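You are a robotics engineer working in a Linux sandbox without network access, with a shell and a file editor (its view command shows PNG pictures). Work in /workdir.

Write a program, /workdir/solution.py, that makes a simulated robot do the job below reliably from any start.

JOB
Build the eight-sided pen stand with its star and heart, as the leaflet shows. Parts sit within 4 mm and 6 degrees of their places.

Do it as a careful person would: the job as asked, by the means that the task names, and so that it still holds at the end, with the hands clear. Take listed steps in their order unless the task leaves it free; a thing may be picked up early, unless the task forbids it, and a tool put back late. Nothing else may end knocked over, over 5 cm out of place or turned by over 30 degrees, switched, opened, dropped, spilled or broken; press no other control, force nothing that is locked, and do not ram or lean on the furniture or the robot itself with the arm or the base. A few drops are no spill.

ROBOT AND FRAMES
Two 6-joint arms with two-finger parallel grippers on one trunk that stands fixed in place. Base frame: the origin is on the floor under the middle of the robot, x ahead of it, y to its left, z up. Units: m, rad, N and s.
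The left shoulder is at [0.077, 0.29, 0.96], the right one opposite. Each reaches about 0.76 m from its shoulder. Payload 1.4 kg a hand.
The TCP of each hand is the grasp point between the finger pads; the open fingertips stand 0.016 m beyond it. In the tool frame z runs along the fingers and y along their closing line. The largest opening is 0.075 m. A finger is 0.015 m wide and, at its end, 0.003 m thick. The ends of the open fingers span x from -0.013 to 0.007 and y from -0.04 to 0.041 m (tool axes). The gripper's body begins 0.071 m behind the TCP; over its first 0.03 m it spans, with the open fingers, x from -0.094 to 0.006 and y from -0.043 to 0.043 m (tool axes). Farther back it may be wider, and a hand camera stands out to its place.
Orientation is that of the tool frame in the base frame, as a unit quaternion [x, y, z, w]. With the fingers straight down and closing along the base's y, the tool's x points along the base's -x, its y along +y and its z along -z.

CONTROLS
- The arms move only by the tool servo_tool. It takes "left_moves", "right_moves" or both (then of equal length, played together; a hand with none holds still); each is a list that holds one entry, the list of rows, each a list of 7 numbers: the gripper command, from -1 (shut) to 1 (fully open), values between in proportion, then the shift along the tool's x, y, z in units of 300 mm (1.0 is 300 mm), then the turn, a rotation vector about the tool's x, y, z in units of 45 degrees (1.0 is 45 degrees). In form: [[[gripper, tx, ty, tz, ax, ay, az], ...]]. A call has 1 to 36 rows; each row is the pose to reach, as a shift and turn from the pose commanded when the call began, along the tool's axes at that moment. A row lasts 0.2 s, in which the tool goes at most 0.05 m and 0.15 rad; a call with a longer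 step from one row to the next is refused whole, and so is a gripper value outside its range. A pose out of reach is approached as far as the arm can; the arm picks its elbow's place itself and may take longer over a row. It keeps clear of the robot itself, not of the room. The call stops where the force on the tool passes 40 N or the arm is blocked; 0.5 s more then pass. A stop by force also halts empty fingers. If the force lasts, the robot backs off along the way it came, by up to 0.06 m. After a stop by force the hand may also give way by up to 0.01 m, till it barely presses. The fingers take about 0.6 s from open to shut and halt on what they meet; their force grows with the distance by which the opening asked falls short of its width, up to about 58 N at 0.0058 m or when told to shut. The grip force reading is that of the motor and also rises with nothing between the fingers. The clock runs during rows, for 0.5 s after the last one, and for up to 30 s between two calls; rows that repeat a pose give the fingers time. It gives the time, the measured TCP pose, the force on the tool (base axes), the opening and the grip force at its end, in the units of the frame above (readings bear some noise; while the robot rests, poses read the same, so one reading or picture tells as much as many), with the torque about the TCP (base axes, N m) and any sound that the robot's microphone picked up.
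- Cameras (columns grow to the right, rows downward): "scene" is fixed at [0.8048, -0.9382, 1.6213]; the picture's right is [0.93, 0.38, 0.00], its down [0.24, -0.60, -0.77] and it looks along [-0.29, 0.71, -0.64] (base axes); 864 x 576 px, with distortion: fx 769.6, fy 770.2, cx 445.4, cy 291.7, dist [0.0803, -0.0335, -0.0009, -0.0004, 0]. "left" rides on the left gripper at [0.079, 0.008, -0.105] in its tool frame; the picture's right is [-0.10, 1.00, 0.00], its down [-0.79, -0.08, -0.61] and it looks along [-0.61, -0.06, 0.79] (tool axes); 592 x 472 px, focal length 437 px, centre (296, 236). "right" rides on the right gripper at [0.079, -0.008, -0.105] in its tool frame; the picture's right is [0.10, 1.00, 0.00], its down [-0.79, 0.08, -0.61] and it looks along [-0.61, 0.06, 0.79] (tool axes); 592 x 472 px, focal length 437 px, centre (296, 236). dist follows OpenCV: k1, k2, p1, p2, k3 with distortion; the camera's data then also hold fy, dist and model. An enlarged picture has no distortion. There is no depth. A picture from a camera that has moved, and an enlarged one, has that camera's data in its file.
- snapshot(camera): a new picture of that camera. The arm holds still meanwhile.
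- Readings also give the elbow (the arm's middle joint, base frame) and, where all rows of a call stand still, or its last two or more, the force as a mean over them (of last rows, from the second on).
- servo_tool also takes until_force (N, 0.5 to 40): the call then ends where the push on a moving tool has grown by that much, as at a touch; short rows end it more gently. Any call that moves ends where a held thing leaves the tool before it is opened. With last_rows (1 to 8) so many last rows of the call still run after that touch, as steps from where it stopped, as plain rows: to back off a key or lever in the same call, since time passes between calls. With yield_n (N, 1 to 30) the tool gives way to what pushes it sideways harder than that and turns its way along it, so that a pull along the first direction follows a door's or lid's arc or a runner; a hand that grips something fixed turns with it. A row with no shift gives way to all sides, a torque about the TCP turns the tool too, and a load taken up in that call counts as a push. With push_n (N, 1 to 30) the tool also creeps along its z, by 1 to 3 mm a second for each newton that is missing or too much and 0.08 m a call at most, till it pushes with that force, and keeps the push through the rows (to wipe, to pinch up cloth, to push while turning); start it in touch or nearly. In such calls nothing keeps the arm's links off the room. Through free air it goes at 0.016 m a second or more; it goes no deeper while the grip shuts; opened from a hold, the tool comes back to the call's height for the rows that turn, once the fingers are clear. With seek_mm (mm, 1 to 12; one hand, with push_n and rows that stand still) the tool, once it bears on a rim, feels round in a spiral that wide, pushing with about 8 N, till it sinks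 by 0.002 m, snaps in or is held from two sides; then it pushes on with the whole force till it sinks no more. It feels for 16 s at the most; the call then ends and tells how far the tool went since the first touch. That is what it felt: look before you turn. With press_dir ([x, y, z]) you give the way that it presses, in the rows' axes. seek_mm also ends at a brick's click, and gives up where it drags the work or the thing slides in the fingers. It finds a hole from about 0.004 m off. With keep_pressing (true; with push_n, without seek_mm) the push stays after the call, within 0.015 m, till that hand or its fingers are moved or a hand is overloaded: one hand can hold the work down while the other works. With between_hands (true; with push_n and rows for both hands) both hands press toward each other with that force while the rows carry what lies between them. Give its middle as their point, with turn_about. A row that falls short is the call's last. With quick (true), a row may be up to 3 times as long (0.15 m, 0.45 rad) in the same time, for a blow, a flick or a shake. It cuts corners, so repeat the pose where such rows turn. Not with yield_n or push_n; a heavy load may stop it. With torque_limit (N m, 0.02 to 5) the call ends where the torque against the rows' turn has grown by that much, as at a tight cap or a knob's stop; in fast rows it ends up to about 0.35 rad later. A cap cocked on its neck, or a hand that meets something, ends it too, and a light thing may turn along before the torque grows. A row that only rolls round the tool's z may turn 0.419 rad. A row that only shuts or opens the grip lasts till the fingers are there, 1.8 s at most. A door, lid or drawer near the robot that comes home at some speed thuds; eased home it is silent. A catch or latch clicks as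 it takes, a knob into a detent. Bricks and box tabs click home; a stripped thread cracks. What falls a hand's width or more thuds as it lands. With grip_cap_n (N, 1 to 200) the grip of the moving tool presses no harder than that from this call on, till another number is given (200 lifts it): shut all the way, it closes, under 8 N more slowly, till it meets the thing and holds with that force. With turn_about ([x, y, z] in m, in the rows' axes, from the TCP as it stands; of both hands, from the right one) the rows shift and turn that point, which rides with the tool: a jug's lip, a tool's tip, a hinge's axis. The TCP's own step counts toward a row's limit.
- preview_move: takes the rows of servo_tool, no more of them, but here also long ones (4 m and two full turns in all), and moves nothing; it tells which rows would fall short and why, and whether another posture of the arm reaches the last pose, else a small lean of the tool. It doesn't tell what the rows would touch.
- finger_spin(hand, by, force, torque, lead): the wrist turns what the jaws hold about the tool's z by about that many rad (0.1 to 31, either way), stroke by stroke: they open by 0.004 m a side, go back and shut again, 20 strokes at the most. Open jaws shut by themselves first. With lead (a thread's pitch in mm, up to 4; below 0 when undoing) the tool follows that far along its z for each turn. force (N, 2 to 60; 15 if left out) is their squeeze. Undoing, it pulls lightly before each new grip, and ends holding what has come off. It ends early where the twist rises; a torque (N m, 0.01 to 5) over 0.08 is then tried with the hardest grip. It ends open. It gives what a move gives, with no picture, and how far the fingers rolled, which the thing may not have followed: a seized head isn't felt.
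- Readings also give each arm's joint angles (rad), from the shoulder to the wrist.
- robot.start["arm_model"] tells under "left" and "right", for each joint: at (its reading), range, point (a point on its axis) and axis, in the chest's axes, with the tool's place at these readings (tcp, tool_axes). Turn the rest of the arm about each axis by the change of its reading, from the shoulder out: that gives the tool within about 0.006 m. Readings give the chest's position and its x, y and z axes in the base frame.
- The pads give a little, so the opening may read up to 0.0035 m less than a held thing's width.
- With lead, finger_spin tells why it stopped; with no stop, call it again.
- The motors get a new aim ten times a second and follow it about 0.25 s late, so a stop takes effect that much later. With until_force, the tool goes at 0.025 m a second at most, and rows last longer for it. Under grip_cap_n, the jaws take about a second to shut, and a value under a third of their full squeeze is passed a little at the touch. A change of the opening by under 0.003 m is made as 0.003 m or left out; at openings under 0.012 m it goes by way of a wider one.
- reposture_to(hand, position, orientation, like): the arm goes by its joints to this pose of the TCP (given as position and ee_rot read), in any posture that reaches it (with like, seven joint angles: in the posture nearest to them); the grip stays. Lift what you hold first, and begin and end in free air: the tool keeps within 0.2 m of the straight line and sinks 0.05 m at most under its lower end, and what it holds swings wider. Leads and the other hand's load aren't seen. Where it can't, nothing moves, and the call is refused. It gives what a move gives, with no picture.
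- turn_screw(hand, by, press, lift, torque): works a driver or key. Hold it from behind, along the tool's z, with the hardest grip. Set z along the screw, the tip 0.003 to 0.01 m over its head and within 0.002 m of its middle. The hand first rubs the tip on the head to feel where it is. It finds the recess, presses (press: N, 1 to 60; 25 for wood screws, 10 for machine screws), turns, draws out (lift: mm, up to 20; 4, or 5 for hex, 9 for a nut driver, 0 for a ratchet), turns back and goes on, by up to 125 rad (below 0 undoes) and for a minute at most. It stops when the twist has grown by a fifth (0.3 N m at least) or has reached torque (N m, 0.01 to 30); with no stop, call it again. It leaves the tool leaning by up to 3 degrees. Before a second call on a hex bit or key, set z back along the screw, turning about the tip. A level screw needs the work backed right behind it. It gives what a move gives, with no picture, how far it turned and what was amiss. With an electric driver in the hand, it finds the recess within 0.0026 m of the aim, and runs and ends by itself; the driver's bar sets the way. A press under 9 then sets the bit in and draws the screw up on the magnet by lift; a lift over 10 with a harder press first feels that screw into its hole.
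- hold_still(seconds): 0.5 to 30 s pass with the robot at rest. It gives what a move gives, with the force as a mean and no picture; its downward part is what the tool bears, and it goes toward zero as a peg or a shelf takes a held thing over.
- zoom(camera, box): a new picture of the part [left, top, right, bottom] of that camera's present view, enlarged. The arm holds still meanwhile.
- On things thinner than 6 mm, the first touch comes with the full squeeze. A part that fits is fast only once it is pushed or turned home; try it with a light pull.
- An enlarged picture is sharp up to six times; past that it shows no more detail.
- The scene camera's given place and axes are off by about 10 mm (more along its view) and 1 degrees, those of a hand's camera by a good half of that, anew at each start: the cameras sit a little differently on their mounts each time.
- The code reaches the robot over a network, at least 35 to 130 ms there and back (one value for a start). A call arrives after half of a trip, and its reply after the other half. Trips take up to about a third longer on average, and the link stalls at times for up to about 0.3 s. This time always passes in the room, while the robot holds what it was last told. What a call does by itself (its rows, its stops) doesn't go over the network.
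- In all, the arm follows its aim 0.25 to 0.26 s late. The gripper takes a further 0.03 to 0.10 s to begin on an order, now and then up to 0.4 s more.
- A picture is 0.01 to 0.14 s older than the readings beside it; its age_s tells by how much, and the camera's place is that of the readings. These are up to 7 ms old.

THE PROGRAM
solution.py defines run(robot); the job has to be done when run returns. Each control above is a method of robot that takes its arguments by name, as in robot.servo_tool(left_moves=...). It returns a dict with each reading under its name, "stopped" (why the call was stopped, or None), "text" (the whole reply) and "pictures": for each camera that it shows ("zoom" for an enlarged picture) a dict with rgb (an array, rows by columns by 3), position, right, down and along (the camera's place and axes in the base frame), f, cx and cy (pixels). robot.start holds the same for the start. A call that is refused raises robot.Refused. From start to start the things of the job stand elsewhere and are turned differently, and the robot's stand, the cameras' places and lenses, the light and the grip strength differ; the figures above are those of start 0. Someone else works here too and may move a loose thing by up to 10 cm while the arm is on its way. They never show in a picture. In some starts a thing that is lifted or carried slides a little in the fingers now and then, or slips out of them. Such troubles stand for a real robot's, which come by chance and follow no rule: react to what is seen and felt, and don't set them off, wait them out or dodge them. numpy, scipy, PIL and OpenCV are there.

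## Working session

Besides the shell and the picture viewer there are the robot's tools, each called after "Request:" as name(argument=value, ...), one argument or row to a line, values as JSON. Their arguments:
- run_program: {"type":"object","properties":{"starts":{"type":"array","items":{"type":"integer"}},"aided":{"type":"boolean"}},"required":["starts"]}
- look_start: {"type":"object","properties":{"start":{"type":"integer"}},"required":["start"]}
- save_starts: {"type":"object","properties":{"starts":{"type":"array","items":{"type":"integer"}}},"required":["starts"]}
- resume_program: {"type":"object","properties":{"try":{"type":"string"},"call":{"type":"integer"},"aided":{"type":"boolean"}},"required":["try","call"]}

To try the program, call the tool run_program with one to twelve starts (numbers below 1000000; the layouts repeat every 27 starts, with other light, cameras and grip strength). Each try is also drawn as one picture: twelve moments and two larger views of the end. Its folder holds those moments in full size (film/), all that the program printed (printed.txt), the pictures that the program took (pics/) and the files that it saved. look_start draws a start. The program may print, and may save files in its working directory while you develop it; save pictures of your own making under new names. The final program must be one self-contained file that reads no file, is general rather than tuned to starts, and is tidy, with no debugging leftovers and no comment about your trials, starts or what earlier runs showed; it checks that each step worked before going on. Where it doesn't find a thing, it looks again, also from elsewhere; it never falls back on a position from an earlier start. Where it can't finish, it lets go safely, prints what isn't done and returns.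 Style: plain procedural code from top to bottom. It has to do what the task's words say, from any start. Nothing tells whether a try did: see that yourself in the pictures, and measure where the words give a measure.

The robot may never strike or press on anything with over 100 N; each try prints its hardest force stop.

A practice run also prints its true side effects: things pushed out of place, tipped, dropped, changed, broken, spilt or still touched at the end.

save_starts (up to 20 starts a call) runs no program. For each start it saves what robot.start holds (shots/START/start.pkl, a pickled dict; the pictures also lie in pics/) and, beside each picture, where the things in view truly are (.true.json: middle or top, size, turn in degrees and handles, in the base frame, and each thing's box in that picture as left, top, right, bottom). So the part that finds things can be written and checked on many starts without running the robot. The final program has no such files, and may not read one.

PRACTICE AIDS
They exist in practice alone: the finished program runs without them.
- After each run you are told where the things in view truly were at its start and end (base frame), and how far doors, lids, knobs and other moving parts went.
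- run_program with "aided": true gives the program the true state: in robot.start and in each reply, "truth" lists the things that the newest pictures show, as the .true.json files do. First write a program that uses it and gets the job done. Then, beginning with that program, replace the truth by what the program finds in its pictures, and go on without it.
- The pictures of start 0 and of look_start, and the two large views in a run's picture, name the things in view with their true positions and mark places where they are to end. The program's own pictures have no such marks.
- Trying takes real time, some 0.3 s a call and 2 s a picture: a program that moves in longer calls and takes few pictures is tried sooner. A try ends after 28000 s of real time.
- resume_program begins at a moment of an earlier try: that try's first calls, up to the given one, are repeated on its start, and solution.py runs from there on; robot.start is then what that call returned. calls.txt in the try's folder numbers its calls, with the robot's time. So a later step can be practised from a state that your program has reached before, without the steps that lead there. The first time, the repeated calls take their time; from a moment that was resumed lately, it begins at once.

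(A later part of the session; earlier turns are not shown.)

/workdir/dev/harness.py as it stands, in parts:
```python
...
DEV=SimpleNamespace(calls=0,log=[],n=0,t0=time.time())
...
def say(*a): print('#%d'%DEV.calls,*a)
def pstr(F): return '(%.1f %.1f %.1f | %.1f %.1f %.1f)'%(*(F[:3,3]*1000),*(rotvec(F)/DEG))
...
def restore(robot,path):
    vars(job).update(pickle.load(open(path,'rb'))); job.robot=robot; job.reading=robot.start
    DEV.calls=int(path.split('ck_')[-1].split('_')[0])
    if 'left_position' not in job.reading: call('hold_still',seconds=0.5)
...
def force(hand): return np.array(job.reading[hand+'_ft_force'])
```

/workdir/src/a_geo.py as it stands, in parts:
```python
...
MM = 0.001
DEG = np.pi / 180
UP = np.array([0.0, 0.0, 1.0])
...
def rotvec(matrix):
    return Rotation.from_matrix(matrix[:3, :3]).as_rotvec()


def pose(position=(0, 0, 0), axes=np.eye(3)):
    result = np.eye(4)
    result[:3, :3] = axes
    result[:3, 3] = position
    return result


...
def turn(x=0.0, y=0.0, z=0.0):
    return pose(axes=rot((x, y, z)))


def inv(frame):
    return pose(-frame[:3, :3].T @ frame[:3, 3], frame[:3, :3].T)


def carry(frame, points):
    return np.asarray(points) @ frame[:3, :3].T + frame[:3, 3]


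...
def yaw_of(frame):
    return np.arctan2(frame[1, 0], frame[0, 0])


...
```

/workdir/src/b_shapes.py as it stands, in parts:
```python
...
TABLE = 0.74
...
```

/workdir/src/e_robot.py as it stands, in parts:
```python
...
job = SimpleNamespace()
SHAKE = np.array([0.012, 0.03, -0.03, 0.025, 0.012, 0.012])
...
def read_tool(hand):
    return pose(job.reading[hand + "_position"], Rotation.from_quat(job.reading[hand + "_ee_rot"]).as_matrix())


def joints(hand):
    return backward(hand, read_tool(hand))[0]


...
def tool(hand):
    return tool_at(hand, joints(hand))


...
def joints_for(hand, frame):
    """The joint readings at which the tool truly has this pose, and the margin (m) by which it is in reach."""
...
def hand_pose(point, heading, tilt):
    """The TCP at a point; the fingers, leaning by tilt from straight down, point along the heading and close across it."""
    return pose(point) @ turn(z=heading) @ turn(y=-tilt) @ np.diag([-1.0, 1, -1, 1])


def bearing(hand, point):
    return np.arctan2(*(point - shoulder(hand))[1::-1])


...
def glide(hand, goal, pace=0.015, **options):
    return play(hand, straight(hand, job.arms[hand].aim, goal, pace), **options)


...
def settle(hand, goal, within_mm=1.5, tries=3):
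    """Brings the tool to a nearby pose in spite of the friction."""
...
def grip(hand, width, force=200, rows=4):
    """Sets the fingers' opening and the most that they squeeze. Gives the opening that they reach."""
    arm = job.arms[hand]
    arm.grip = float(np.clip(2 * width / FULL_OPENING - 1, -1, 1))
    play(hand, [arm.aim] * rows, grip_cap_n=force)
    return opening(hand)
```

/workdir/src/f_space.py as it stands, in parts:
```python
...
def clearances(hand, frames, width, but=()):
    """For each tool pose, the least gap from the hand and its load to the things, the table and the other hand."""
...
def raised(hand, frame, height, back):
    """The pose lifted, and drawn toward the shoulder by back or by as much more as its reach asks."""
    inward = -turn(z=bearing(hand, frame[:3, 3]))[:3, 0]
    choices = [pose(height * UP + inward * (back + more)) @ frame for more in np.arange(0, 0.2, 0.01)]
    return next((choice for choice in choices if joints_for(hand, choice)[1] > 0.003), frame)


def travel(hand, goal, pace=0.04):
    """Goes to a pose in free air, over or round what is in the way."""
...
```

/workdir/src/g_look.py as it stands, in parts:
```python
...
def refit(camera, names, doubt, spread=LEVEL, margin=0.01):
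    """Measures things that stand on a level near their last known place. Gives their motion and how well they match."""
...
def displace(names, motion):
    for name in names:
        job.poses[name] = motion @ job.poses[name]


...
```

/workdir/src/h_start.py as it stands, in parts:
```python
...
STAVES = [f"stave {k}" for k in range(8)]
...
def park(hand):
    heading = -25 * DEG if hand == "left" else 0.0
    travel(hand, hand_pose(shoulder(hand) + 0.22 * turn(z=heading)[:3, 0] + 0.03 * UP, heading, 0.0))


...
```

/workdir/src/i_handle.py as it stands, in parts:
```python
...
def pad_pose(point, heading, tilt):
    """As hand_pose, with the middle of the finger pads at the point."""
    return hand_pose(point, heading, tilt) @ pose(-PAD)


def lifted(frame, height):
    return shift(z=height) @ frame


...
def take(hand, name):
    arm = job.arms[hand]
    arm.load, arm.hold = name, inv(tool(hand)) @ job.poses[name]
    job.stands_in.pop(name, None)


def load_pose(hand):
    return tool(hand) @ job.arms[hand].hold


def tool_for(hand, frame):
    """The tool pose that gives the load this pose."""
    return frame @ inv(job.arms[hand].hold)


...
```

```bash
cd /workdir && cat src/h_start.py src/i_handle.py dev/harness.py dev/lib.py dev/build.py
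```

```text
# ---------------------------------------------------------------- getting ready

STAVES = [f"stave {k}" for k in range(8)]


def begin(robot):
    job.robot, job.reading = robot, robot.start
    job.arms, job.lenses, job.poses, job.kinds, job.stands_in, job.seen = {}, {}, {}, {}, {}, set()
    for camera, picture in robot.start["pictures"].items():
        white = white_of(picture["rgb"])
        view = make_view(picture, white)
        job.lenses[camera] = dict(white=white, f=view["f"], centre=view["centre"], size=view["size"])
        if camera == "scene":
            job.scene_camera = view["camera"]
        else:
            job.arms[camera] = SimpleNamespace(
                aim=joints(camera), grip=1.0, sag=np.zeros(6), errors=np.zeros(len(ERROR_SPREAD)), load=None, hold=None,
                mount=inv(read_tool(camera)) @ view["camera"], sightings=[], tips=None)


def park(hand):
    heading = -25 * DEG if hand == "left" else 0.0
    travel(hand, hand_pose(shoulder(hand) + 0.22 * turn(z=heading)[:3, 0] + 0.03 * UP, heading, 0.0))


def level_scene_camera(names):
    """Corrects the scene camera so that the holder stands level on the table."""
    seen = job.poses["holder"]
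    level = pose((*seen[:2, 3], TABLE)) @ turn(z=yaw_of(seen))
    job.scene_camera = level @ inv(seen) @ job.scene_camera
    displace(names, level @ inv(seen))


def survey():
    names = ["holder", "star", "heart"] + STAVES
    for name, (kind, frame) in zip(names, full_holder(shift(z=TABLE))):
        job.kinds[name], job.poses[name] = kind, frame
    job.stands_in.update({name: "holder" for name in names[1:]})
    if not find(names):
        raise Stuck("the holder is not to be seen")
    level_scene_camera(names)
    view = look("scene", points_of(things_of(names)), 0.01)
    aim_camera(view, things_of(names), [], 0.015)
    job.scene_camera = view["camera"]
    greenness = [np.mean(classes_at(view, project(view, carry(job.poses[name], np.outer(np.arange(70, 110, 4) * MM, UP)))) == GREEN)
                 for name in STAVES]
    for rank, k in enumerate(np.argsort(greenness)):
        job.kinds[STAVES[k]] = "plain" if rank < 4 else "green"
    for name in ("liner", "base", "rim"):
        job.kinds[name], job.poses[name] = name, shift(z=TABLE)
        if not find([name]):
            raise Stuck(f"the {name} is not to be seen")


# ---------------------------------------------------------------- taking hold and measuring what is held

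PAD = np.array([-4.5, 0, 5.5]) * MM
FREE = [0.015, 0.015, 0.015, 6 * DEG, 6 * DEG, 6 * DEG]


def pad_pose(point, heading, tilt):
    """As hand_pose, with the middle of the finger pads at the point."""
    return hand_pose(point, heading, tilt) @ pose(-PAD)


def lifted(frame, height):
    return shift(z=height) @ frame


def group_of(name):
    """A thing and what stands in it."""
    return [name] + [other for other in standing() if job.stands_in.get(other) == name]


def take(hand, name):
    arm = job.arms[hand]
    arm.load, arm.hold = name, inv(tool(hand)) @ job.poses[name]
    job.stands_in.pop(name, None)


def load_pose(hand):
    return tool(hand) @ job.arms[hand].hold


def tool_for(hand, frame):
    """The tool pose that gives the load this pose."""
    return frame @ inv(job.arms[hand].hold)


def stand_views(cameras, points, doubt, others):
    """Views of the base and these points, each matched to the base. The scene camera tells if the base has moved."""
    views = []
    for camera in cameras:
        base = things_of(["base"])
        ring = carry(job.poses["base"], np.c_[circle(0.055, 8), np.full(8, 0.02)])
        view = look(camera, np.vstack([ring, points]), doubt + 4 * MM)
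        if camera == "scene":
            motion, share = fit([view], base, others, reaches_for(doubt), LEVEL)
            if share > 0.35:
                displace(group_of("base"), motion)
        else:
            share = aim_camera(view, base, others, max(doubt, 8 * MM))
        if share > 0.35:
            views.append(view)
    return views


def measure_load(hand, cameras, doubt):
    """Measures where the load is beside the base. Gives how well it matched."""
    arm = job.arms[hand]
    load = [(job.kinds[arm.load], load_pose(hand))]
    views = stand_views(cameras, points_of(load), doubt, things_of(standing("base")) + load)
    spread = [doubt] * 3 + [doubt / 0.06] * 3
    motion, share = fit(views, load, things_of(standing()), reaches_for(2.5 * doubt), spread)
    job.last_views = views
    if share > 0.3:
        job.poses[arm.load] = motion @ load[0][1]
        arm.hold = inv(tool(hand)) @ job.poses[arm.load]
    return share


def watch(hand, target, heading, distance=0.31):
    """Puts a hand where its camera sees the target, looking about along the heading."""
    choices = [(abs(swing) + 1.5 * abs(tilt - 30), view_pose(hand, target, heading + swing * DEG, tilt * DEG, distance))
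               for swing in range(-60, 61, 10) for tilt in (10, 20, 30, 40)]
    for _, goal in sorted(choices, key=lambda entry: entry[0]):
        if joints_for(hand, goal)[1] > 0.01 and clearances(hand, [goal], FULL_OPENING)[0] > 0.03:
            return travel(hand, goal)
    raise Stuck(f"the {hand} camera has no place to look from")


# ======== dev harness
import pickle, time, sys, traceback
np.set_printoptions(precision=2,suppress=True,linewidth=200)
DEV=SimpleNamespace(calls=0,log=[],n=0,t0=time.time())
_call=call
def call(control,**a):
    r=_call(control,**a); DEV.calls+=1; DEV.last=r
    if r.get('stopped'): print('  #%d STOP %s'%(DEV.calls,r['stopped'][:110]))
    elif 'out of reach' in r.get('text',''): print('  #%d OUT OF REACH'%DEV.calls)
    return r
def say(*a): print('#%d'%DEV.calls,*a)
def pstr(F): return '(%.1f %.1f %.1f | %.1f %.1f %.1f)'%(*(F[:3,3]*1000),*(rotvec(F)/DEG))
def overlay(view,things,others=[],s=1,reach=2):
    im=np.clip(view['rgb'][...,::-1]*170,0,255).astype(np.uint8)
    if s!=1: im=cv2.resize(im,None,fx=s,fy=s,interpolation=cv2.INTER_CUBIC)
    if not things: return im
    o=outline_of(view,things,others)
    if len(o[0])==0: return im
    f,w=find_edges(view,o,reach)
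    for u,ww in zip(project(view,o[0]),w):
        cv2.circle(im,tuple((((u+0.5)*s-0.5)*16).astype(int)),14,(0,255,0) if ww>0.1 else (255,0,0),-1,cv2.LINE_AA,4)
    return im
def show(tag,view,things=[],others=[]):
    DEV.n+=1; cv2.imwrite('v%04d_%d_%s.jpg'%(DEV.calls,DEV.n,tag),overlay(view,things,others))
def checkpoint(tag):
    d={k:v for k,v in vars(job).items() if k not in('robot','reading','last_views')}
    pickle.dump(d,open('ck_%d_%s.pkl'%(DEV.calls,tag),'wb')); say('checkpoint',tag,'%.0fs real'%(time.time()-DEV.t0))
def restore(robot,path):
    vars(job).update(pickle.load(open(path,'rb'))); job.robot=robot; job.reading=robot.start
    DEV.calls=int(path.split('ck_')[-1].split('_')[0])
    if 'left_position' not in job.reading: call('hold_still',seconds=0.5)
KIND={'pen stand base':'base','card liner':'liner','eight-sided rim':'rim','card star':'star','card heart':'heart','plain stave':'plain','green stave':'green','stave holder':'holder'}
def showload(hand,tag):
    a=job.arms[hand]
    for v in job.last_views: show(tag,v,[(job.kinds[a.load],job.poses[a.load])]+things_of(['base']),things_of(standing('base')))
def force(hand): return np.array(job.reading[hand+'_ft_force'])
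import sys,pickle,json,glob,time
sys.path.insert(0,'/workdir/dev')
for _f in sorted(glob.glob('/workdir/src/[a-y]_*.py')): exec(compile(open(_f).read(),_f,'exec'))
from mont import montage
np.set_printoptions(precision=4,suppress=True,linewidth=200)
def overlay(view,things,others=[],s=1,reach=2):
    im=np.clip(view['rgb'][...,::-1]*170,0,255).astype(np.uint8)
    im=cv2.resize(im,None,fx=s,fy=s,interpolation=cv2.INTER_CUBIC)
    o=outline_of(view,things,others)
    if len(o[0])==0: return im
    f,w=find_edges(view,o,reach)
    for u,ww in zip(project(view,o[0]),w):
        cv2.circle(im,tuple((((u+0.5)*s-0.5)*16).astype(int)),16,(0,255,0) if ww>0.1 else (255,0,0),-1,cv2.LINE_AA,4)
    return im
PAL=np.array([(160,160,160),(30,30,30),(200,0,200),(180,130,255),(0,0,255),(30,90,170),(170,220,240),(0,255,255),(0,180,0)],np.uint8)
def classim(view): return PAL[view['classes']]
def truth_of(s): return json.load(open(glob.glob(f'/workdir/shots/{s}/pics/*scene.true.json')[0]))['things']
def true_things(tr):
    out=[]
    for t in tr:
        k={'pen stand base':'base','card liner':'liner','eight-sided rim':'rim','card star':'star','card heart':'heart','plain stave':'plain','green stave':'green','stave holder':'holder'}.get(t['name'])
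        if not k: continue
        F=pose(t['centre'])@turn(z=t['yaw']*DEG)@turn(x=-t['tilt']*DEG)@shift(0.026 if k=='base' else 0,0,-t['size'][2]/2)
        out.append((k,F))
    return out
import sys,glob
parts=[open(f).read() for f in sorted(glob.glob('/workdir/src/[a-y]_*.py'))]
if len(sys.argv)>1:
    parts+=[open('/workdir/dev/harness.py').read()]+[open(f).read() for f in sys.argv[1:]]
open('/workdir/solution.py','w').write(''.join(parts))
compile(''.join(parts),'solution.py','exec')
```

```bash
cd /workdir && ls runs runs/007_start12 runs/008* | head -80 && cat dev/z1.py && cat shots/12/pics/*scene.true.json | head -80
```

```text
runs:
002_start0
003_start12
004_start12
005_start19
006_start12
007_start12
008_start12
009_start12

runs/007_start12:
calls.txt
ck_37_ready.pkl
film
film.png
pics
printed.txt
solution.py
v0013_1_sight.jpg
v0015_2_sight.jpg
v0017_3_sight.jpg
v0019_4_sight.jpg
v0021_5_sight.jpg
v0023_6_sight.jpg
v0026_7_sight.jpg
v0028_8_sight.jpg
v0030_9_sight.jpg
v0032_10_sight.jpg
v0034_11_sight.jpg
v0036_12_sight.jpg

runs/008_start12:
calls.txt
ck_62_liner.pkl
film
film.png
pics
printed.txt
solution.py
v0043_1_held.jpg
v0047_2_liner.jpg
v0047_3_liner.jpg
v0052_4_liner.jpg
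v0052_5_liner.jpg
v0058_6_down.jpg
v0058_7_down.jpg
def run(robot):
    restore(robot,'/workdir/runs/007_start12/ck_37_ready.pkl')
    job.stands_in={n:'holder' for n in ['star','heart']+STAVES}
    h='left'; p=np.array([0.44,-0.11,0.93]); G=hand_pose(p,bearing(h,p),40*DEG)
    travel(h,G); q0=job.arms[h].aim.copy(); say('q0',q0,'dq/dz',(joints_for(h,lifted(G,-.01))[0]-q0)*100)
    D=np.array([7,25,-25,15,7,7])*1e-3
    E=lambda c:((joints(h)-c)*1000).round(1)
    play(h,shaken(q0)); say('dither',E(q0)); say(DEV.last['text'])
    for A in (1,1.3,1.6,2,2.4,2.8,3.3):
        for s in(1,-1):
            a=joints(h); play(h,[a+s*A*D,a]); say('pulse',s*A,E(a))
    rng=np.random.default_rng(0)
    for n,amp in((4,4),(10,4),(24,4),(10,2.8)):
        for s in(1,-1):
            out=[]
            for k in range(4):
                c=q0+rng.uniform(-.004,.004,6); b=c-s*amp*D*np.array([1.5,1,1,1,1.5,1.5])
                a=job.arms[h].aim
                play(h,[a+(b-a)*t for t in eased(4)]+[b]+[b+(c-b)*t for t in (np.arange(n)+1)/n]); out.append(E(c))
            say('ramp',n,amp,s,'mean',np.mean(out,0),'sd',np.std(out,0,ddof=1))
    for strength,count in((1,18),(1,34),(1.4,34)):
        out=[]
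        for k in range(6):
            c=q0+rng.uniform(-.008,.008,6); play(h,shaken(c,strength,count)); out.append(E(c))
        say('shake',strength,count,'mean',np.mean(out,0),'sd',np.std(out,0,ddof=1))
    play(h,shaken(q0))
    for k in list(range(1,13)): play(h,[q0+D*k*.25]); say('stair',k*.25,E(q0))
    say('%.0fs'%(time.time()-DEV.t0))
{"time_s": 0.0, "things": [{"name": "pen stand base", "centre": [0.467, -0.109, 0.76], "size": [0.156, 0.104, 0.041], "yaw": -135.0, "tilt": 0, "foot_top_z": [0.74, 0.781], "box": [405, 298, 519, 391]}, {"name": "card liner", "centre": [0.583, -0.016, 0.776], "size": [0.056, 0.056, 0.072], "yaw": 145.0, "tilt": 0, "foot_top_z": [0.74, 0.812], "box": [522, 273, 562, 325]}, {"name": "eight-sided rim", "centre": [0.723, -0.273, 0.749], "size": [0.08, 0.08, 0.018], "yaw": -109.0, "tilt": 0, "foot_top_z": [0.74, 0.758], "box": [586, 440, 652, 506]}, {"name": "card star", "centre": [0.45, 0.111, 0.814], "size": [0.051, 0.005, 0.137], "yaw": -42.0, "tilt": 3, "foot_top_z": [0.746, 0.883], "box": [469, 188, 490, 231]}, {"name": "card heart", "centre": [0.493, 0.069, 0.784], "size": [0.039, 0.005, 0.077], "yaw": -42.0, "tilt": 3, "foot_top_z": [0.746, 0.823], "box": [489, 230, 506, 262]}, {"name": "plain stave", "centre": [0.325, -0.032, 0.803], "size": [0.02, 0.004, 0.114], "yaw": -42.0, "tilt": 3, "foot_top_z": [0.746, 0.86], "box": [384, 251, 393, 292]}, {"name": "green stave", "centre": [0.356, 0.003, 0.803], "size": [0.02, 0.004, 0.114], "yaw": -42.0, "tilt": 3, "foot_top_z": [0.746, 0.86], "box": [408, 232, 417, 280]}, {"name": "plain stave", "centre": [0.396, -0.033, 0.803], "size": [0.02, 0.004, 0.114], "yaw": -42.0, "tilt": 3, "foot_top_z": [0.746, 0.86], "box": [425, 253, 436, 300]}, {"name": "green stave", "centre": [0.365, -0.068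, 0.803], "size": [0.02, 0.004, 0.114], "yaw": -42.0, "tilt": 3, "foot_top_z": [0.746, 0.86], "box": [403, 266, 412, 313]}, {"name": "plain stave", "centre": [0.427, 0.001, 0.803], "size": [0.02, 0.004, 0.114], "yaw": -42.0, "tilt": 3, "foot_top_z": [0.746, 0.86], "box": [447, 240, 459, 288]}, {"name": "green stave", "centre": [0.387, 0.037, 0.803], "size": [0.02, 0.004, 0.114], "yaw": -42.0, "tilt": 3, "foot_top_z": [0.746, 0.86], "box": [429, 221, 439, 268]}, {"name": "plain stave", "centre": [0.418, 0.071, 0.803], "size": [0.02, 0.004, 0.114], "yaw": -42.0, "tilt": 3, "foot_top_z": [0.746, 0.86], "box": [450, 209, 461, 246]}, {"name": "green stave", "centre": [0.458, 0.035, 0.803], "size": [0.02, 0.004, 0.114], "yaw": -42.0, "tilt": 3, "foot_top_z": [0.746, 0.86], "box": [468, 228, 482, 276]}, {"name": "stave holder", "centre": [0.405, 0.017, 0.75], "size": [0.104, 0.224, 0.02], "yaw": -42.0, "tilt": 0, "foot_top_z": [0.74, 0.76], "box": [371, 229, 509, 330]}, {"name": "pen stand leaflet", "centre": [0.723, 0.098, 0.873], "size": [0.42, 0.193, 0.265], "yaw": -50.0, "tilt": 0, "foot_top_z": [0.74, 1.005], "box": [516, 69, 823, 391]}]}
```

View /workdir/tmp/leaflet.png

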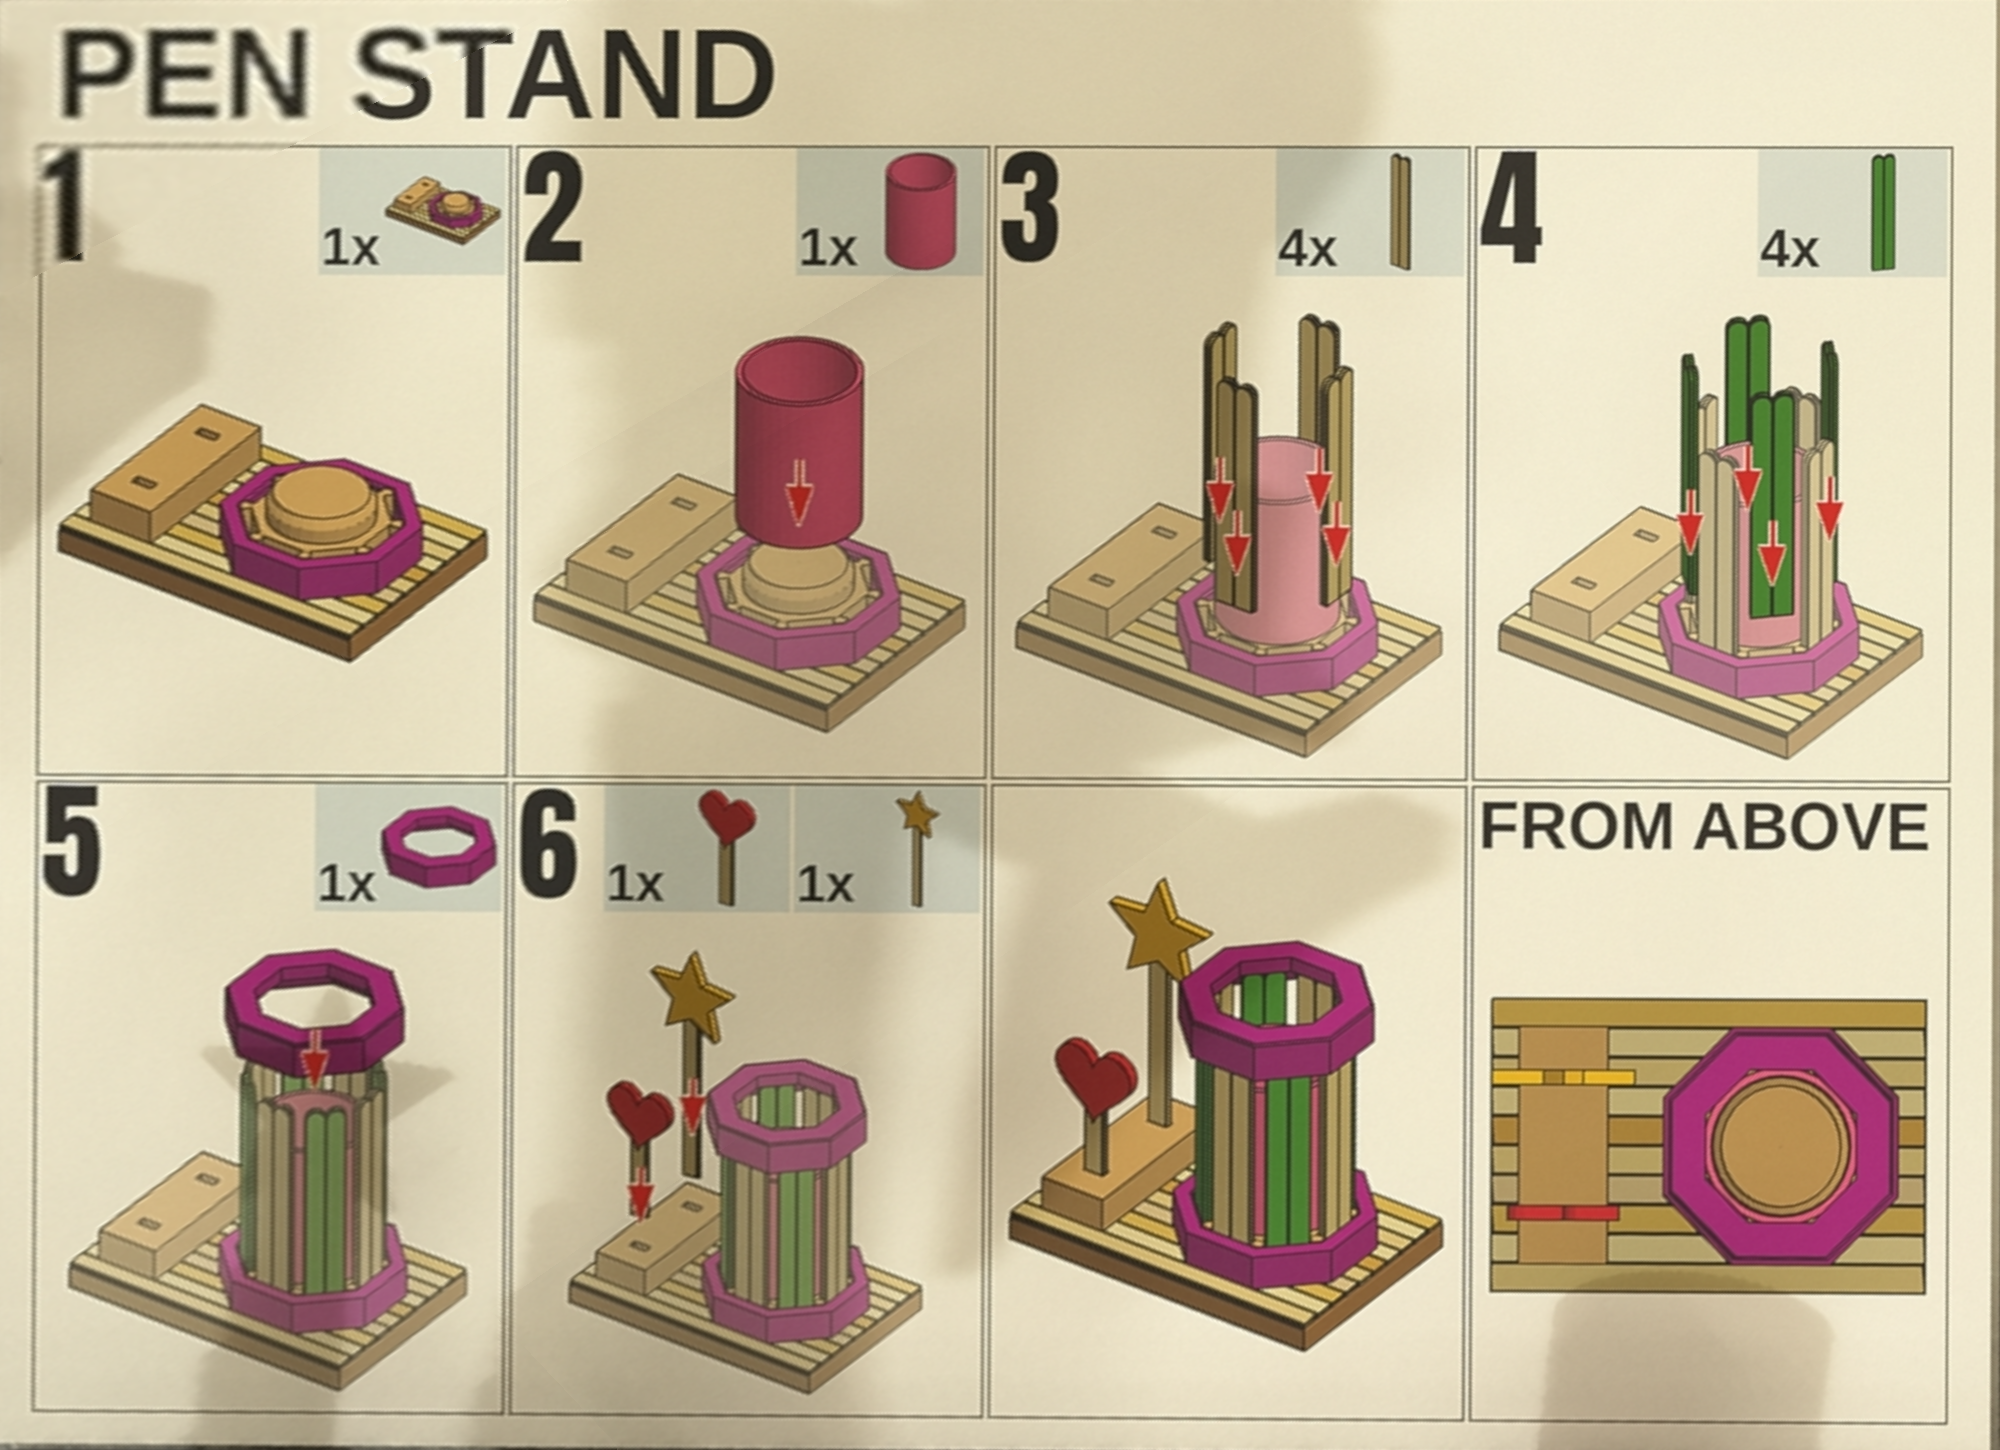

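View /workdir/start0/pics/000_scene.png

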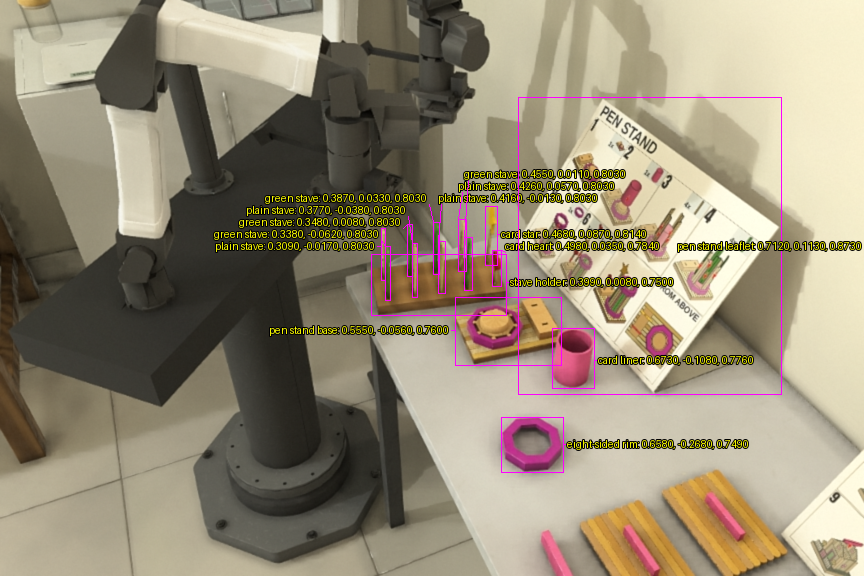

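```bash
cd /workdir && cat runs/008_start12/printed.txt; sed -n '/^def run/,$p' runs/008_start12/solution.py; cat runs/009_start12/printed.txt | cut -c1-900
```

```text
#37 reach 0.08732238172941653 [0.03]
#39 liner refit 0.8876404494382022 [-2.66  5.49  1.28]
#41 at grasp (0.9 -0.2 -0.2 | 0.0 0.3 -0.2)
#42 width 0.0558 6.8
#47 share 0.5681818181818182 (2.1 -2.3 56.9 | -1.0 -0.1 127.9)
#52 share 0.5454545454545454 (0.9 2.3 47.2 | -0.0 0.5 129.5)
#55 share 0.5485436893203883 (-0.3 0.2 46.6 | 0.1 0.5 130.0) [-0.4 -0.3  0.3]
#58 share 0.528 (-7.4 3.2 39.5 | -3.9 0.2 128.1) [-0.1 -1.   1.3] 1.33 times; it has an f, cx and cy of its own
#62 liner 0.2714285714285714 (-7.4 5.6 39.4 | -3.9 0.2 127.9)
#62 checkpoint liner 64s real
def run(robot):
    restore(robot,'/workdir/runs/007_start12/ck_37_ready.pkl')
    job.stands_in={n:'holder' for n in ['star','heart']+STAVES}
    h='right'; tilt=45*DEG
    p=job.poses['liner'][:3,3]+0.055*UP
    G=pad_pose(p,bearing(h,p),tilt); say('reach',joints_for(h,G)[1],clearances(h,[G],0.075,['liner']))
    travel(h,raised(h,G,0.06,0.04))
    m,s=refit(h,['liner'],0.02); say('liner refit',s,(m@job.poses['liner']-job.poses['liner'])[:3,3]*1000); displace(['liner'],m)
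    p=job.poses['liner'][:3,3]+0.055*UP; G=pad_pose(p,bearing(h,p),tilt)
    glide(h,G); settle(h,G,2); say('at grasp',pstr(inv(G)@tool(h)))
    w=grip(h,0,8,8); say('width',w,job.reading['right_grasp_force']); take(h,'liner')
    show('held',look(h),[('liner',load_pose(h))])
    glide(h,raised(h,G,0.06,0.03))
    B=job.poses['base']; 
    def target(z):
        B=job.poses['base']; c=carry(B,[0,0,z])
        cur=load_pose(h); return pose(c)@turn(z=yaw_of(cur)+wrap(bearing(h,c)-np.arctan2(*tool(h)[1::-1,2])))
    travel(h,tool_for(h,target(0.06)))
    for z in (0.047,0.047):
        say('share',measure_load(h,['scene',h],0.006),pstr(inv(job.poses['base'])@load_pose(h))); showload(h,'liner')
        settle(h,tool_for(h,target(z)))
    say('share',measure_load(h,['scene',h],0.004),pstr(inv(job.poses['base'])@load_pose(h)),force(h))
    settle(h,tool_for(h,target(0.026)),tries=1)
    say('share',measure_load(h,['scene',h],0.004),pstr(inv(job.poses['base'])@load_pose(h)),force(h),DEV.last['text'][:50]); showload(h,'down')
    grip(h,0.075,200,5); job.arms[h].load=None; job.stands_in['liner']='base'
    glide(h,raised(h,tool(h),0.07,0.02)); park(h)
    m,s=refit('scene',['liner'],0.004); displace(['liner'],m); say('liner',s,pstr(inv(job.poses['base'])@job.poses['liner']))
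    checkpoint('liner')
#38 q0 [0.83 0.67 1.24 0.53 1.56 0.05] dq/dz [ 0.    0.53  3.12 -3.65  0.    0.  ]
#39 dither [-0.3  4.3 -0.6  5.5 -2.2 -4.8]
#39 clock: 58.2
left_position: [0.4325, -0.1128, 0.9291]
left_ee_rot: [0.36, 0.868, -0.152, 0.306]
left_ft_force: [-1.4, 1.9, -1.1]
left_torque: [-0.01, -0.02, -0.01]
left_width: 0.075
left_grasp_force: 0.0
left_joint angles: [0.827, 0.67, 0.0, 1.243, 0.531, 1.555, 0.049]
left_elbow: [0.184, 0.164, 1.1671]
right_position: [0.2796, -0.3021, 0.9855]
right_ee_rot: [0.023, 1.0, -0.003, 0.009]
right_ft_force: [0.1, 0.3, -1.1]
right_torque: [-0.03, -0.03, -0.05]
right_width: 0.075
right_grasp_force: 0.0
right_joint angles: [-0.012, -0.049, 0.0, 1.848, 1.325, 1.578, 0.033]
right_elbow: [0.0672, -0.3002, 1.224]
left joints allow a turn about the tool's z of: [2.094, -1.92]
chest position: [-0.0002, -0.0, 0.96]
chest axes: [[1.0, 0.0, 0.0], [0.0, 1.0, 0.0], [0.0, 0.0, 1.0]]
#40 pulse 1 [-0.   2.8 -2.6 -0.2 -0.  -0. ]
#41 pulse -1 [-1.7  0.4 -3.7  9.9 -1.5 -0.4]
#42 pulse 1.3 [ -0.8   9.6 -17.1  12.7  -0.8  -1.7]
#43 pulse -1.3 [-0.1 -2.8  9.8 -0.3 -2.6 -5.1]
#44 pulse 1.6 [ -1.3  12.2 -14.    2.7  -3.3  -0.1]
#45 pulse -1.6 [-1.6 -9.4  8.5  4.7 -3.2 -2.5]
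#46 pulse 2 [  2.9  19.3 -26.2  12.5   5.4   6.5]
#47 pulse -2 [-2.4 -7.8  0.2  3.7 -4.4 -1.6]
#48 pulse 2.4 [  2.1  24.  -22.7  18.4   3.7   1.1]
#49 pulse -2.4 [ -2.7 -18.8  10.6  -3.4  -4.5  -6.5]
#50 pulse 2.8 [ 3.5 23.3 -5.8  4.  -0.5  3.9]
#51 pulse -2.8 [ -5.1 -23.6  12.8 -13.8  -0.2  -1.3]
#52 pulse 3.3 [  4.   25.  -11.2  11.7   2.7   4. ]
#53 pulse -3.3 [ -5.7 -22.7  11.   -7.4  -3.5  -2.7]
#57 ramp 4 4 1 mean [ -3.7  -14.57  13.03 -12.43  -7.3   -4.42] sd [0.6  3.16 8.2  5.97 2.85 2.12]
#61 ramp 4 4 -1 mean [ 5.4  17.68 -9.42 11.68 10.25  5.58] sd [0.97 1.69 2.46 2.17 3.58 1.21]
#65 ramp 10 4 1 mean [ -4.03 -18.67  18.57 -17.98  -6.85  -6.43] sd [1.28 2.27 5.1  5.37 1.27 0.66]
#69 ramp 10 4 -1 mean [  4.72  21.57 -10.2   12.65   6.43   6.12] sd [1.53 5.23 7.14 5.55 2.73 1.57]
#73 ramp 24 4 1 mean [ -3.27 -17.27  14.1  -12.07  -4.2   -3.45] sd [1.75 2.31 5.49 4.62 3.61 0.79]
#77 ramp 24 4 -1 mean [  4.42  22.4  -10.38  11.05   7.62   3.52] sd [0.66 0.37 0.71 0.78 1.65 1.82]
#81 ramp 10 2.8 1 mean [ -5.83 -18.88  15.47 -11.67 -10.8   -7.23] sd [0.95 4.59 6.79 4.81 2.05 1.2 ]
#85 ramp 10 2.8 -1 mean [ 4.17 18.25 -2.03  4.3   7.52  3.17] sd [0.53 1.1  2.25 3.06 0.99 1.27]
#91 shake 1 18 mean [ 0.2   2.07  1.33  0.1   0.35 -1.77] sd [0.75 2.7  3.59 2.59 2.28 1.56]
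#97 shake 1 34 mean [-0.3   1.03  0.52  0.9  -0.75 -1.2 ] sd [0.83 2.08 2.87 2.92 2.67 1.56]
#103 shake 1.4 34 mean [-0.32  1.3   2.13  0.27 -0.72 -1.93] sd [0.32 1.65 3.15 2.1  1.64 1.91]
#105 stair 0.25 [ 0.4 -0.8  5.9 -3.9  1.  -1.2]
#106 stair 0.5 [ 0.7  0.9  3.1 -1.1  0.4 -0.7]
#107 stair 0.75 [ 2.7 -0.3  7.  -6.2  2.3 -0.2]
#108 stair 1.0 [  4.    8.8 -10.3   4.    3.2   3.5]
#109 stair 1.25 [  3.5  11.  -10.6   3.2  -0.3   2.3]
#110 stair 1.5 [  4.8  23.8 -30.9  18.1   1.8   3.6]
#111 stair 1.75 [  6.   28.  -33.7  21.8   2.3   3.5]
#112 stair 2.0 [ 11.6  33.3 -34.5  18.6  14.1   6.8]
#113 stair 2.25 [ 12.9  37.8 -40.   17.1  14.    8. ]
#114 stair 2.5 [ 14.5  45.2 -48.3  22.5  15.9  11.7]
#115 stair 2.75 [ 15.1  52.4 -56.4  27.8  14.3  11.8]
#116 stair 3.0 [ 16.1  55.1 -56.7  27.8  15.8  12.3]
#116 120s
```

```bash
cd /workdir && cat >> dev/harness.py <<'EOF'
_play=play
def play(hand,path,**o):
    r=_play(hand,path,**o)
    DEV.log.append(dict(n=DEV.calls,hand=hand,aim=job.arms[hand].aim.copy(),q=joints(hand),qr=np.array(job.reading[hand+'_joint angles']),F=np.array(job.reading[hand+'_ft_force']),T=np.array(job.reading[hand+'_torque']),tool=read_tool(hand),stop=r))
    return r
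def savelog(): pickle.dump(DEV.log,open('log.pkl','wb'))
EOF
cat > dev/z1.py <<'EOF'
def run(robot):
    restore(robot,'/workdir/runs/007_start12/ck_37_ready.pkl')
    job.stands_in={n:'holder' for n in ['star','heart']+STAVES}
    h='left'; p=np.array([0.44,-0.11,0.95]); hd=bearing(h,p); G=hand_pose(p,hd,35*DEG)
    hold=inv(G)@pose(p-0.106*UP)@turn(z=hd)
    travel(h,G); settle(h,G)
    print([ (k,job.reading[k]) for k in ('left_position','left_ee_rot','left_joint angles')])
    err=lambda T:np.r_[(inv(T@hold)@tool(h)@hold)[:3,3]*1000,rotvec(inv(T@hold)@tool(h)@hold)/DEG].round(1)
    a=job.arms[h]
    for S in (0,0.5,0.7,0.9):
        for rep in range(2):
            settle(h,G,tries=1); say('S',S,'start',err(G))
            k=rep
            for step in range(3):
                zs=-(step*7+np.arange(1,8)*1.0)*MM
                play(h,[joints_for(h,lifted(G,z))[0]+a.sag+SHAKE*S*(-1)**(k+i) for i,z in enumerate(zs)]); k+=7
                say('   ',err(lifted(G,zs[-1])),force(h))
    park(h)
    # drag the base
    h='right'; tilt=35*DEG; B=job.poses['base']; p=carry(B,[0,0,0.042])
    G=pad_pose(p,bearing(h,p)-20*DEG,tilt); say('reach',joints_for(h,G)[1],clearances(h,[G],0.075),clearances(h,[G],0.075,['base']))
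    travel(h,raised(h,G,0.05,0.02)); glide(h,raised(h,G,0.012,0)); settle(h,G,1.5); say('at',pstr(inv(G)@tool(h)))
    say('width',grip(h,0,30,6)); take(h,'base')
    H=job.poses['holder']; B2=pose(B[:3,3]+0.065*H[:3,0]-0.01*H[:3,1])@turn(z=yaw_of(B)+40*DEG)
    glide(h,tool_for(h,B2),0.01); say('dragged',pstr(inv(B2)@load_pose(h)),force(h))
    job.poses['base']=pose((*load_pose(h)[:2,3],TABLE))@turn(z=yaw_of(load_pose(h))); grip(h,0.075); job.arms[h].load=None
    glide(h,raised(h,tool(h),0.07,0.02)); park(h)
    m,s=refit('scene',['base'],0.012); displace(['base'],m); say('base',s,pstr(inv(B2)@job.poses['base']))
    savelog()
EOF
python3 dev/build.py dev/z1.py
```

```text
(no output)
```

Request:
resume_program(
  try="007_start12",
  call=37,
)

```text
start 12: the program ran to its end; ended at 188 s after 47 calls; force stops 0; side effects: none; picture: runs/010_start12/film.png
truly, at the start (base frame, m): pen stand base middle [0.467, -0.109, 0.76], turned -135.0 degrees; card liner middle [0.583, -0.016, 0.776], turned 145.0 degrees; eight-sided rim middle [0.723, -0.273, 0.749], turned -109.0 degrees; card star middle [0.45, 0.111, 0.814], turned -42.0 degrees; card heart middle [0.493, 0.069, 0.784], turned -42.0 degrees; plain stave middle [0.325, -0.032, 0.803], turned -42.0 degrees; green stave middle [0.356, 0.003, 0.803], turned -42.0 degrees; plain stave middle [0.396, -0.033, 0.803], turned -42.0 degrees; green stave middle [0.365, -0.068, 0.803], turned -42.0 degrees; plain stave middle [0.427, 0.001, 0.803], turned -42.0 degrees; green stave middle [0.387, 0.037, 0.803], turned -42.0 degrees; plain stave middle [0.418, 0.071, 0.803], turned -42.0 degrees; green stave middle [0.458, 0.035, 0.803], turned -42.0 degrees; stave holder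 middle [0.405, 0.017, 0.75], turned -42.0 degrees; pen stand leaflet middle [0.723, 0.098, 0.873], turned -50.0 degrees
truly, at the end (base frame, m): pen stand base middle [0.486, -0.156, 0.76], turned -95.0 degrees; card liner middle [0.583, -0.016, 0.776], turned 145.0 degrees; eight-sided rim middle [0.723, -0.273, 0.749], turned -109.0 degrees; card star middle [0.45, 0.111, 0.814], turned -42.0 degrees; card heart middle [0.493, 0.069, 0.784], turned -42.0 degrees; plain stave middle [0.325, -0.032, 0.803], turned -42.0 degrees; green stave middle [0.356, 0.003, 0.803], turned -42.0 degrees; plain stave middle [0.396, -0.033, 0.803], turned -42.0 degrees; green stave middle [0.365, -0.068, 0.803], turned -42.0 degrees; plain stave middle [0.427, 0.001, 0.803], turned -42.0 degrees; green stave middle [0.387, 0.037, 0.803], turned -42.0 degrees; plain stave middle [0.418, 0.071, 0.803], turned -42.0 degrees; green stave middle [0.458, 0.035, 0.803], turned -42.0 degrees; stave holder middle [0.405, 0.017, 0.75], turned -42.0 degrees
[('left_position', [0.433, -0.113, 0.9518]), ('left_ee_rot', [0.361, 0.881, -0.138, 0.272]), ('left_joint angles', [0.827, 0.756, 0.0, 0.972, 0.792, 1.553, 0.054])]
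#40 S 0 start [ 0.4  0.2  0.1  0.1 -0.1 -0.2]
#41     [-2.1  0.   1.4  0.2  0.3 -0.2] [ 0.9 -1.7  0.4]
#42     [-2.  -0.6 -0.4  0.1  0.4 -0.2] [ 1.2 -2.3  0.7]
#43     [-2.4 -0.   0.4  0.2  0.6 -0.1] [ 2.2 -1.4  0.9]
#44 S 0 start [ 0.3 -0.2  0.   0.   0.  -0.1]
#45     [-2.2 -0.4  1.   0.   0.6 -0.1] [ 2.1 -1.9  2.2]
#46     [-3.6 -0.9 -1.2 -0.1  0.9 -0.2] [ 2.1 -2.2  1.4]
#47     [-2.8 -0.8 -0.4 -0.1  0.8 -0. ] [ 2.2 -2.9  1.9]
#48 S 0.5 start [ 0.1 -0.2  1.4  0.2 -0.1  0.1]
#49     [-2.3 -1.4 -0.7 -0.1  0.4  0.3] [-2.5  3.7 -0.9]
#50     [-0.1  2.8 -1.2  0.  -0.   0.4] [ 0.1 -0.8  0.1]
#51     [-3.2 -0.4 -1.7  0.1  0.6  0.2] [-5.4  7.2 -2.9]
#52 S 0.5 start [-1.4  0.  -1.  -0.1  0.1 -0. ]
#53     [ 0.   1.1 -1.7 -0.   0.   0.1] [ 5.  -6.3  1.8]
#54     [ 0.7 -0.4  0.5  0.1 -0.   0.2] [-4.4  4.7 -2.2]
#55     [-1.8  0.8 -4.3 -0.1  0.2 -0.1] [ 0.5 -1.1 -1. ]
#56 S 0.7 start [-1.2 -0.3 -4.2  0.   0.4 -0.2]
#57     [ 0.9 -1.4  2.5  0.  -0.2  0.5] [-3.4  4.3 -0.8]
#58     [ 0.7  2.   1.9  0.1 -0.1  0.3] [ 3.  -2.8  1.2]
#59     [-0.1 -0.6  2.3  0.   0.1  0.3] [-4.9  6.5 -1.6]
#60 S 0.7 start [ 0.7  1.4  2.6 -0.  -0.2  0.4]
#61     [-2.5  2.2 -4.9  0.1  0.5 -0. ] [ 6.2 -8.4  1.5]
#62     [-0.5 -2.8  2.1 -0.   0.3  0.1] [-2.9  4.1 -1.2]
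#63     [ 0.1  0.7 -1.4 -0.  -0.1 -0.2] [ 1.7 -2.8  0. ]
#64 S 0.9 start [ 1.4 -1.2  2.5 -0.1 -0.2 -0.3]
#65     [-0.9 -1.6  0.3  0.2  0.3  0.2] [-6.5  6.7 -2.2]
#66     [-1.3  3.  -2.1  0.1 -0.3  0.3] [ 5.3 -6.9  2.2]
#67     [-1.1 -1.9 -1.9  0.2  0.4  0.4] [-4.5  7.3 -3.1]
#68 S 0.9 start [-1.7  1.2 -3.4  0.1  0.4  0.5]
#69     [ 0.1  2.2 -1.7 -0.  -0.4 -0.2] [ 2.5 -2.5  0.3]
#70     [-0.9 -2.6  0.8  0.1  0.3  0.1] [ 0.1 -1.5  0. ]
#71     [-1.1  2.5  0.2  0.1 -0.3 -0.3] [ 5.6 -7.4  1.1]
#72 reach 0.0938195989955403 [-0.] [0.02]
#77 at (-2.9 0.1 -0.2 | 0.1 -0.4 0.2)
#78 width 0.0471
#80 dragged (2.1 -6.2 -0.5 | -0.5 -0.7 -0.7) [-5.5  0.4  1.7]
#84 base 0.8222591362126246 (3.7 -6.3 -0.7 | -0.0 0.0 -0.1)
```

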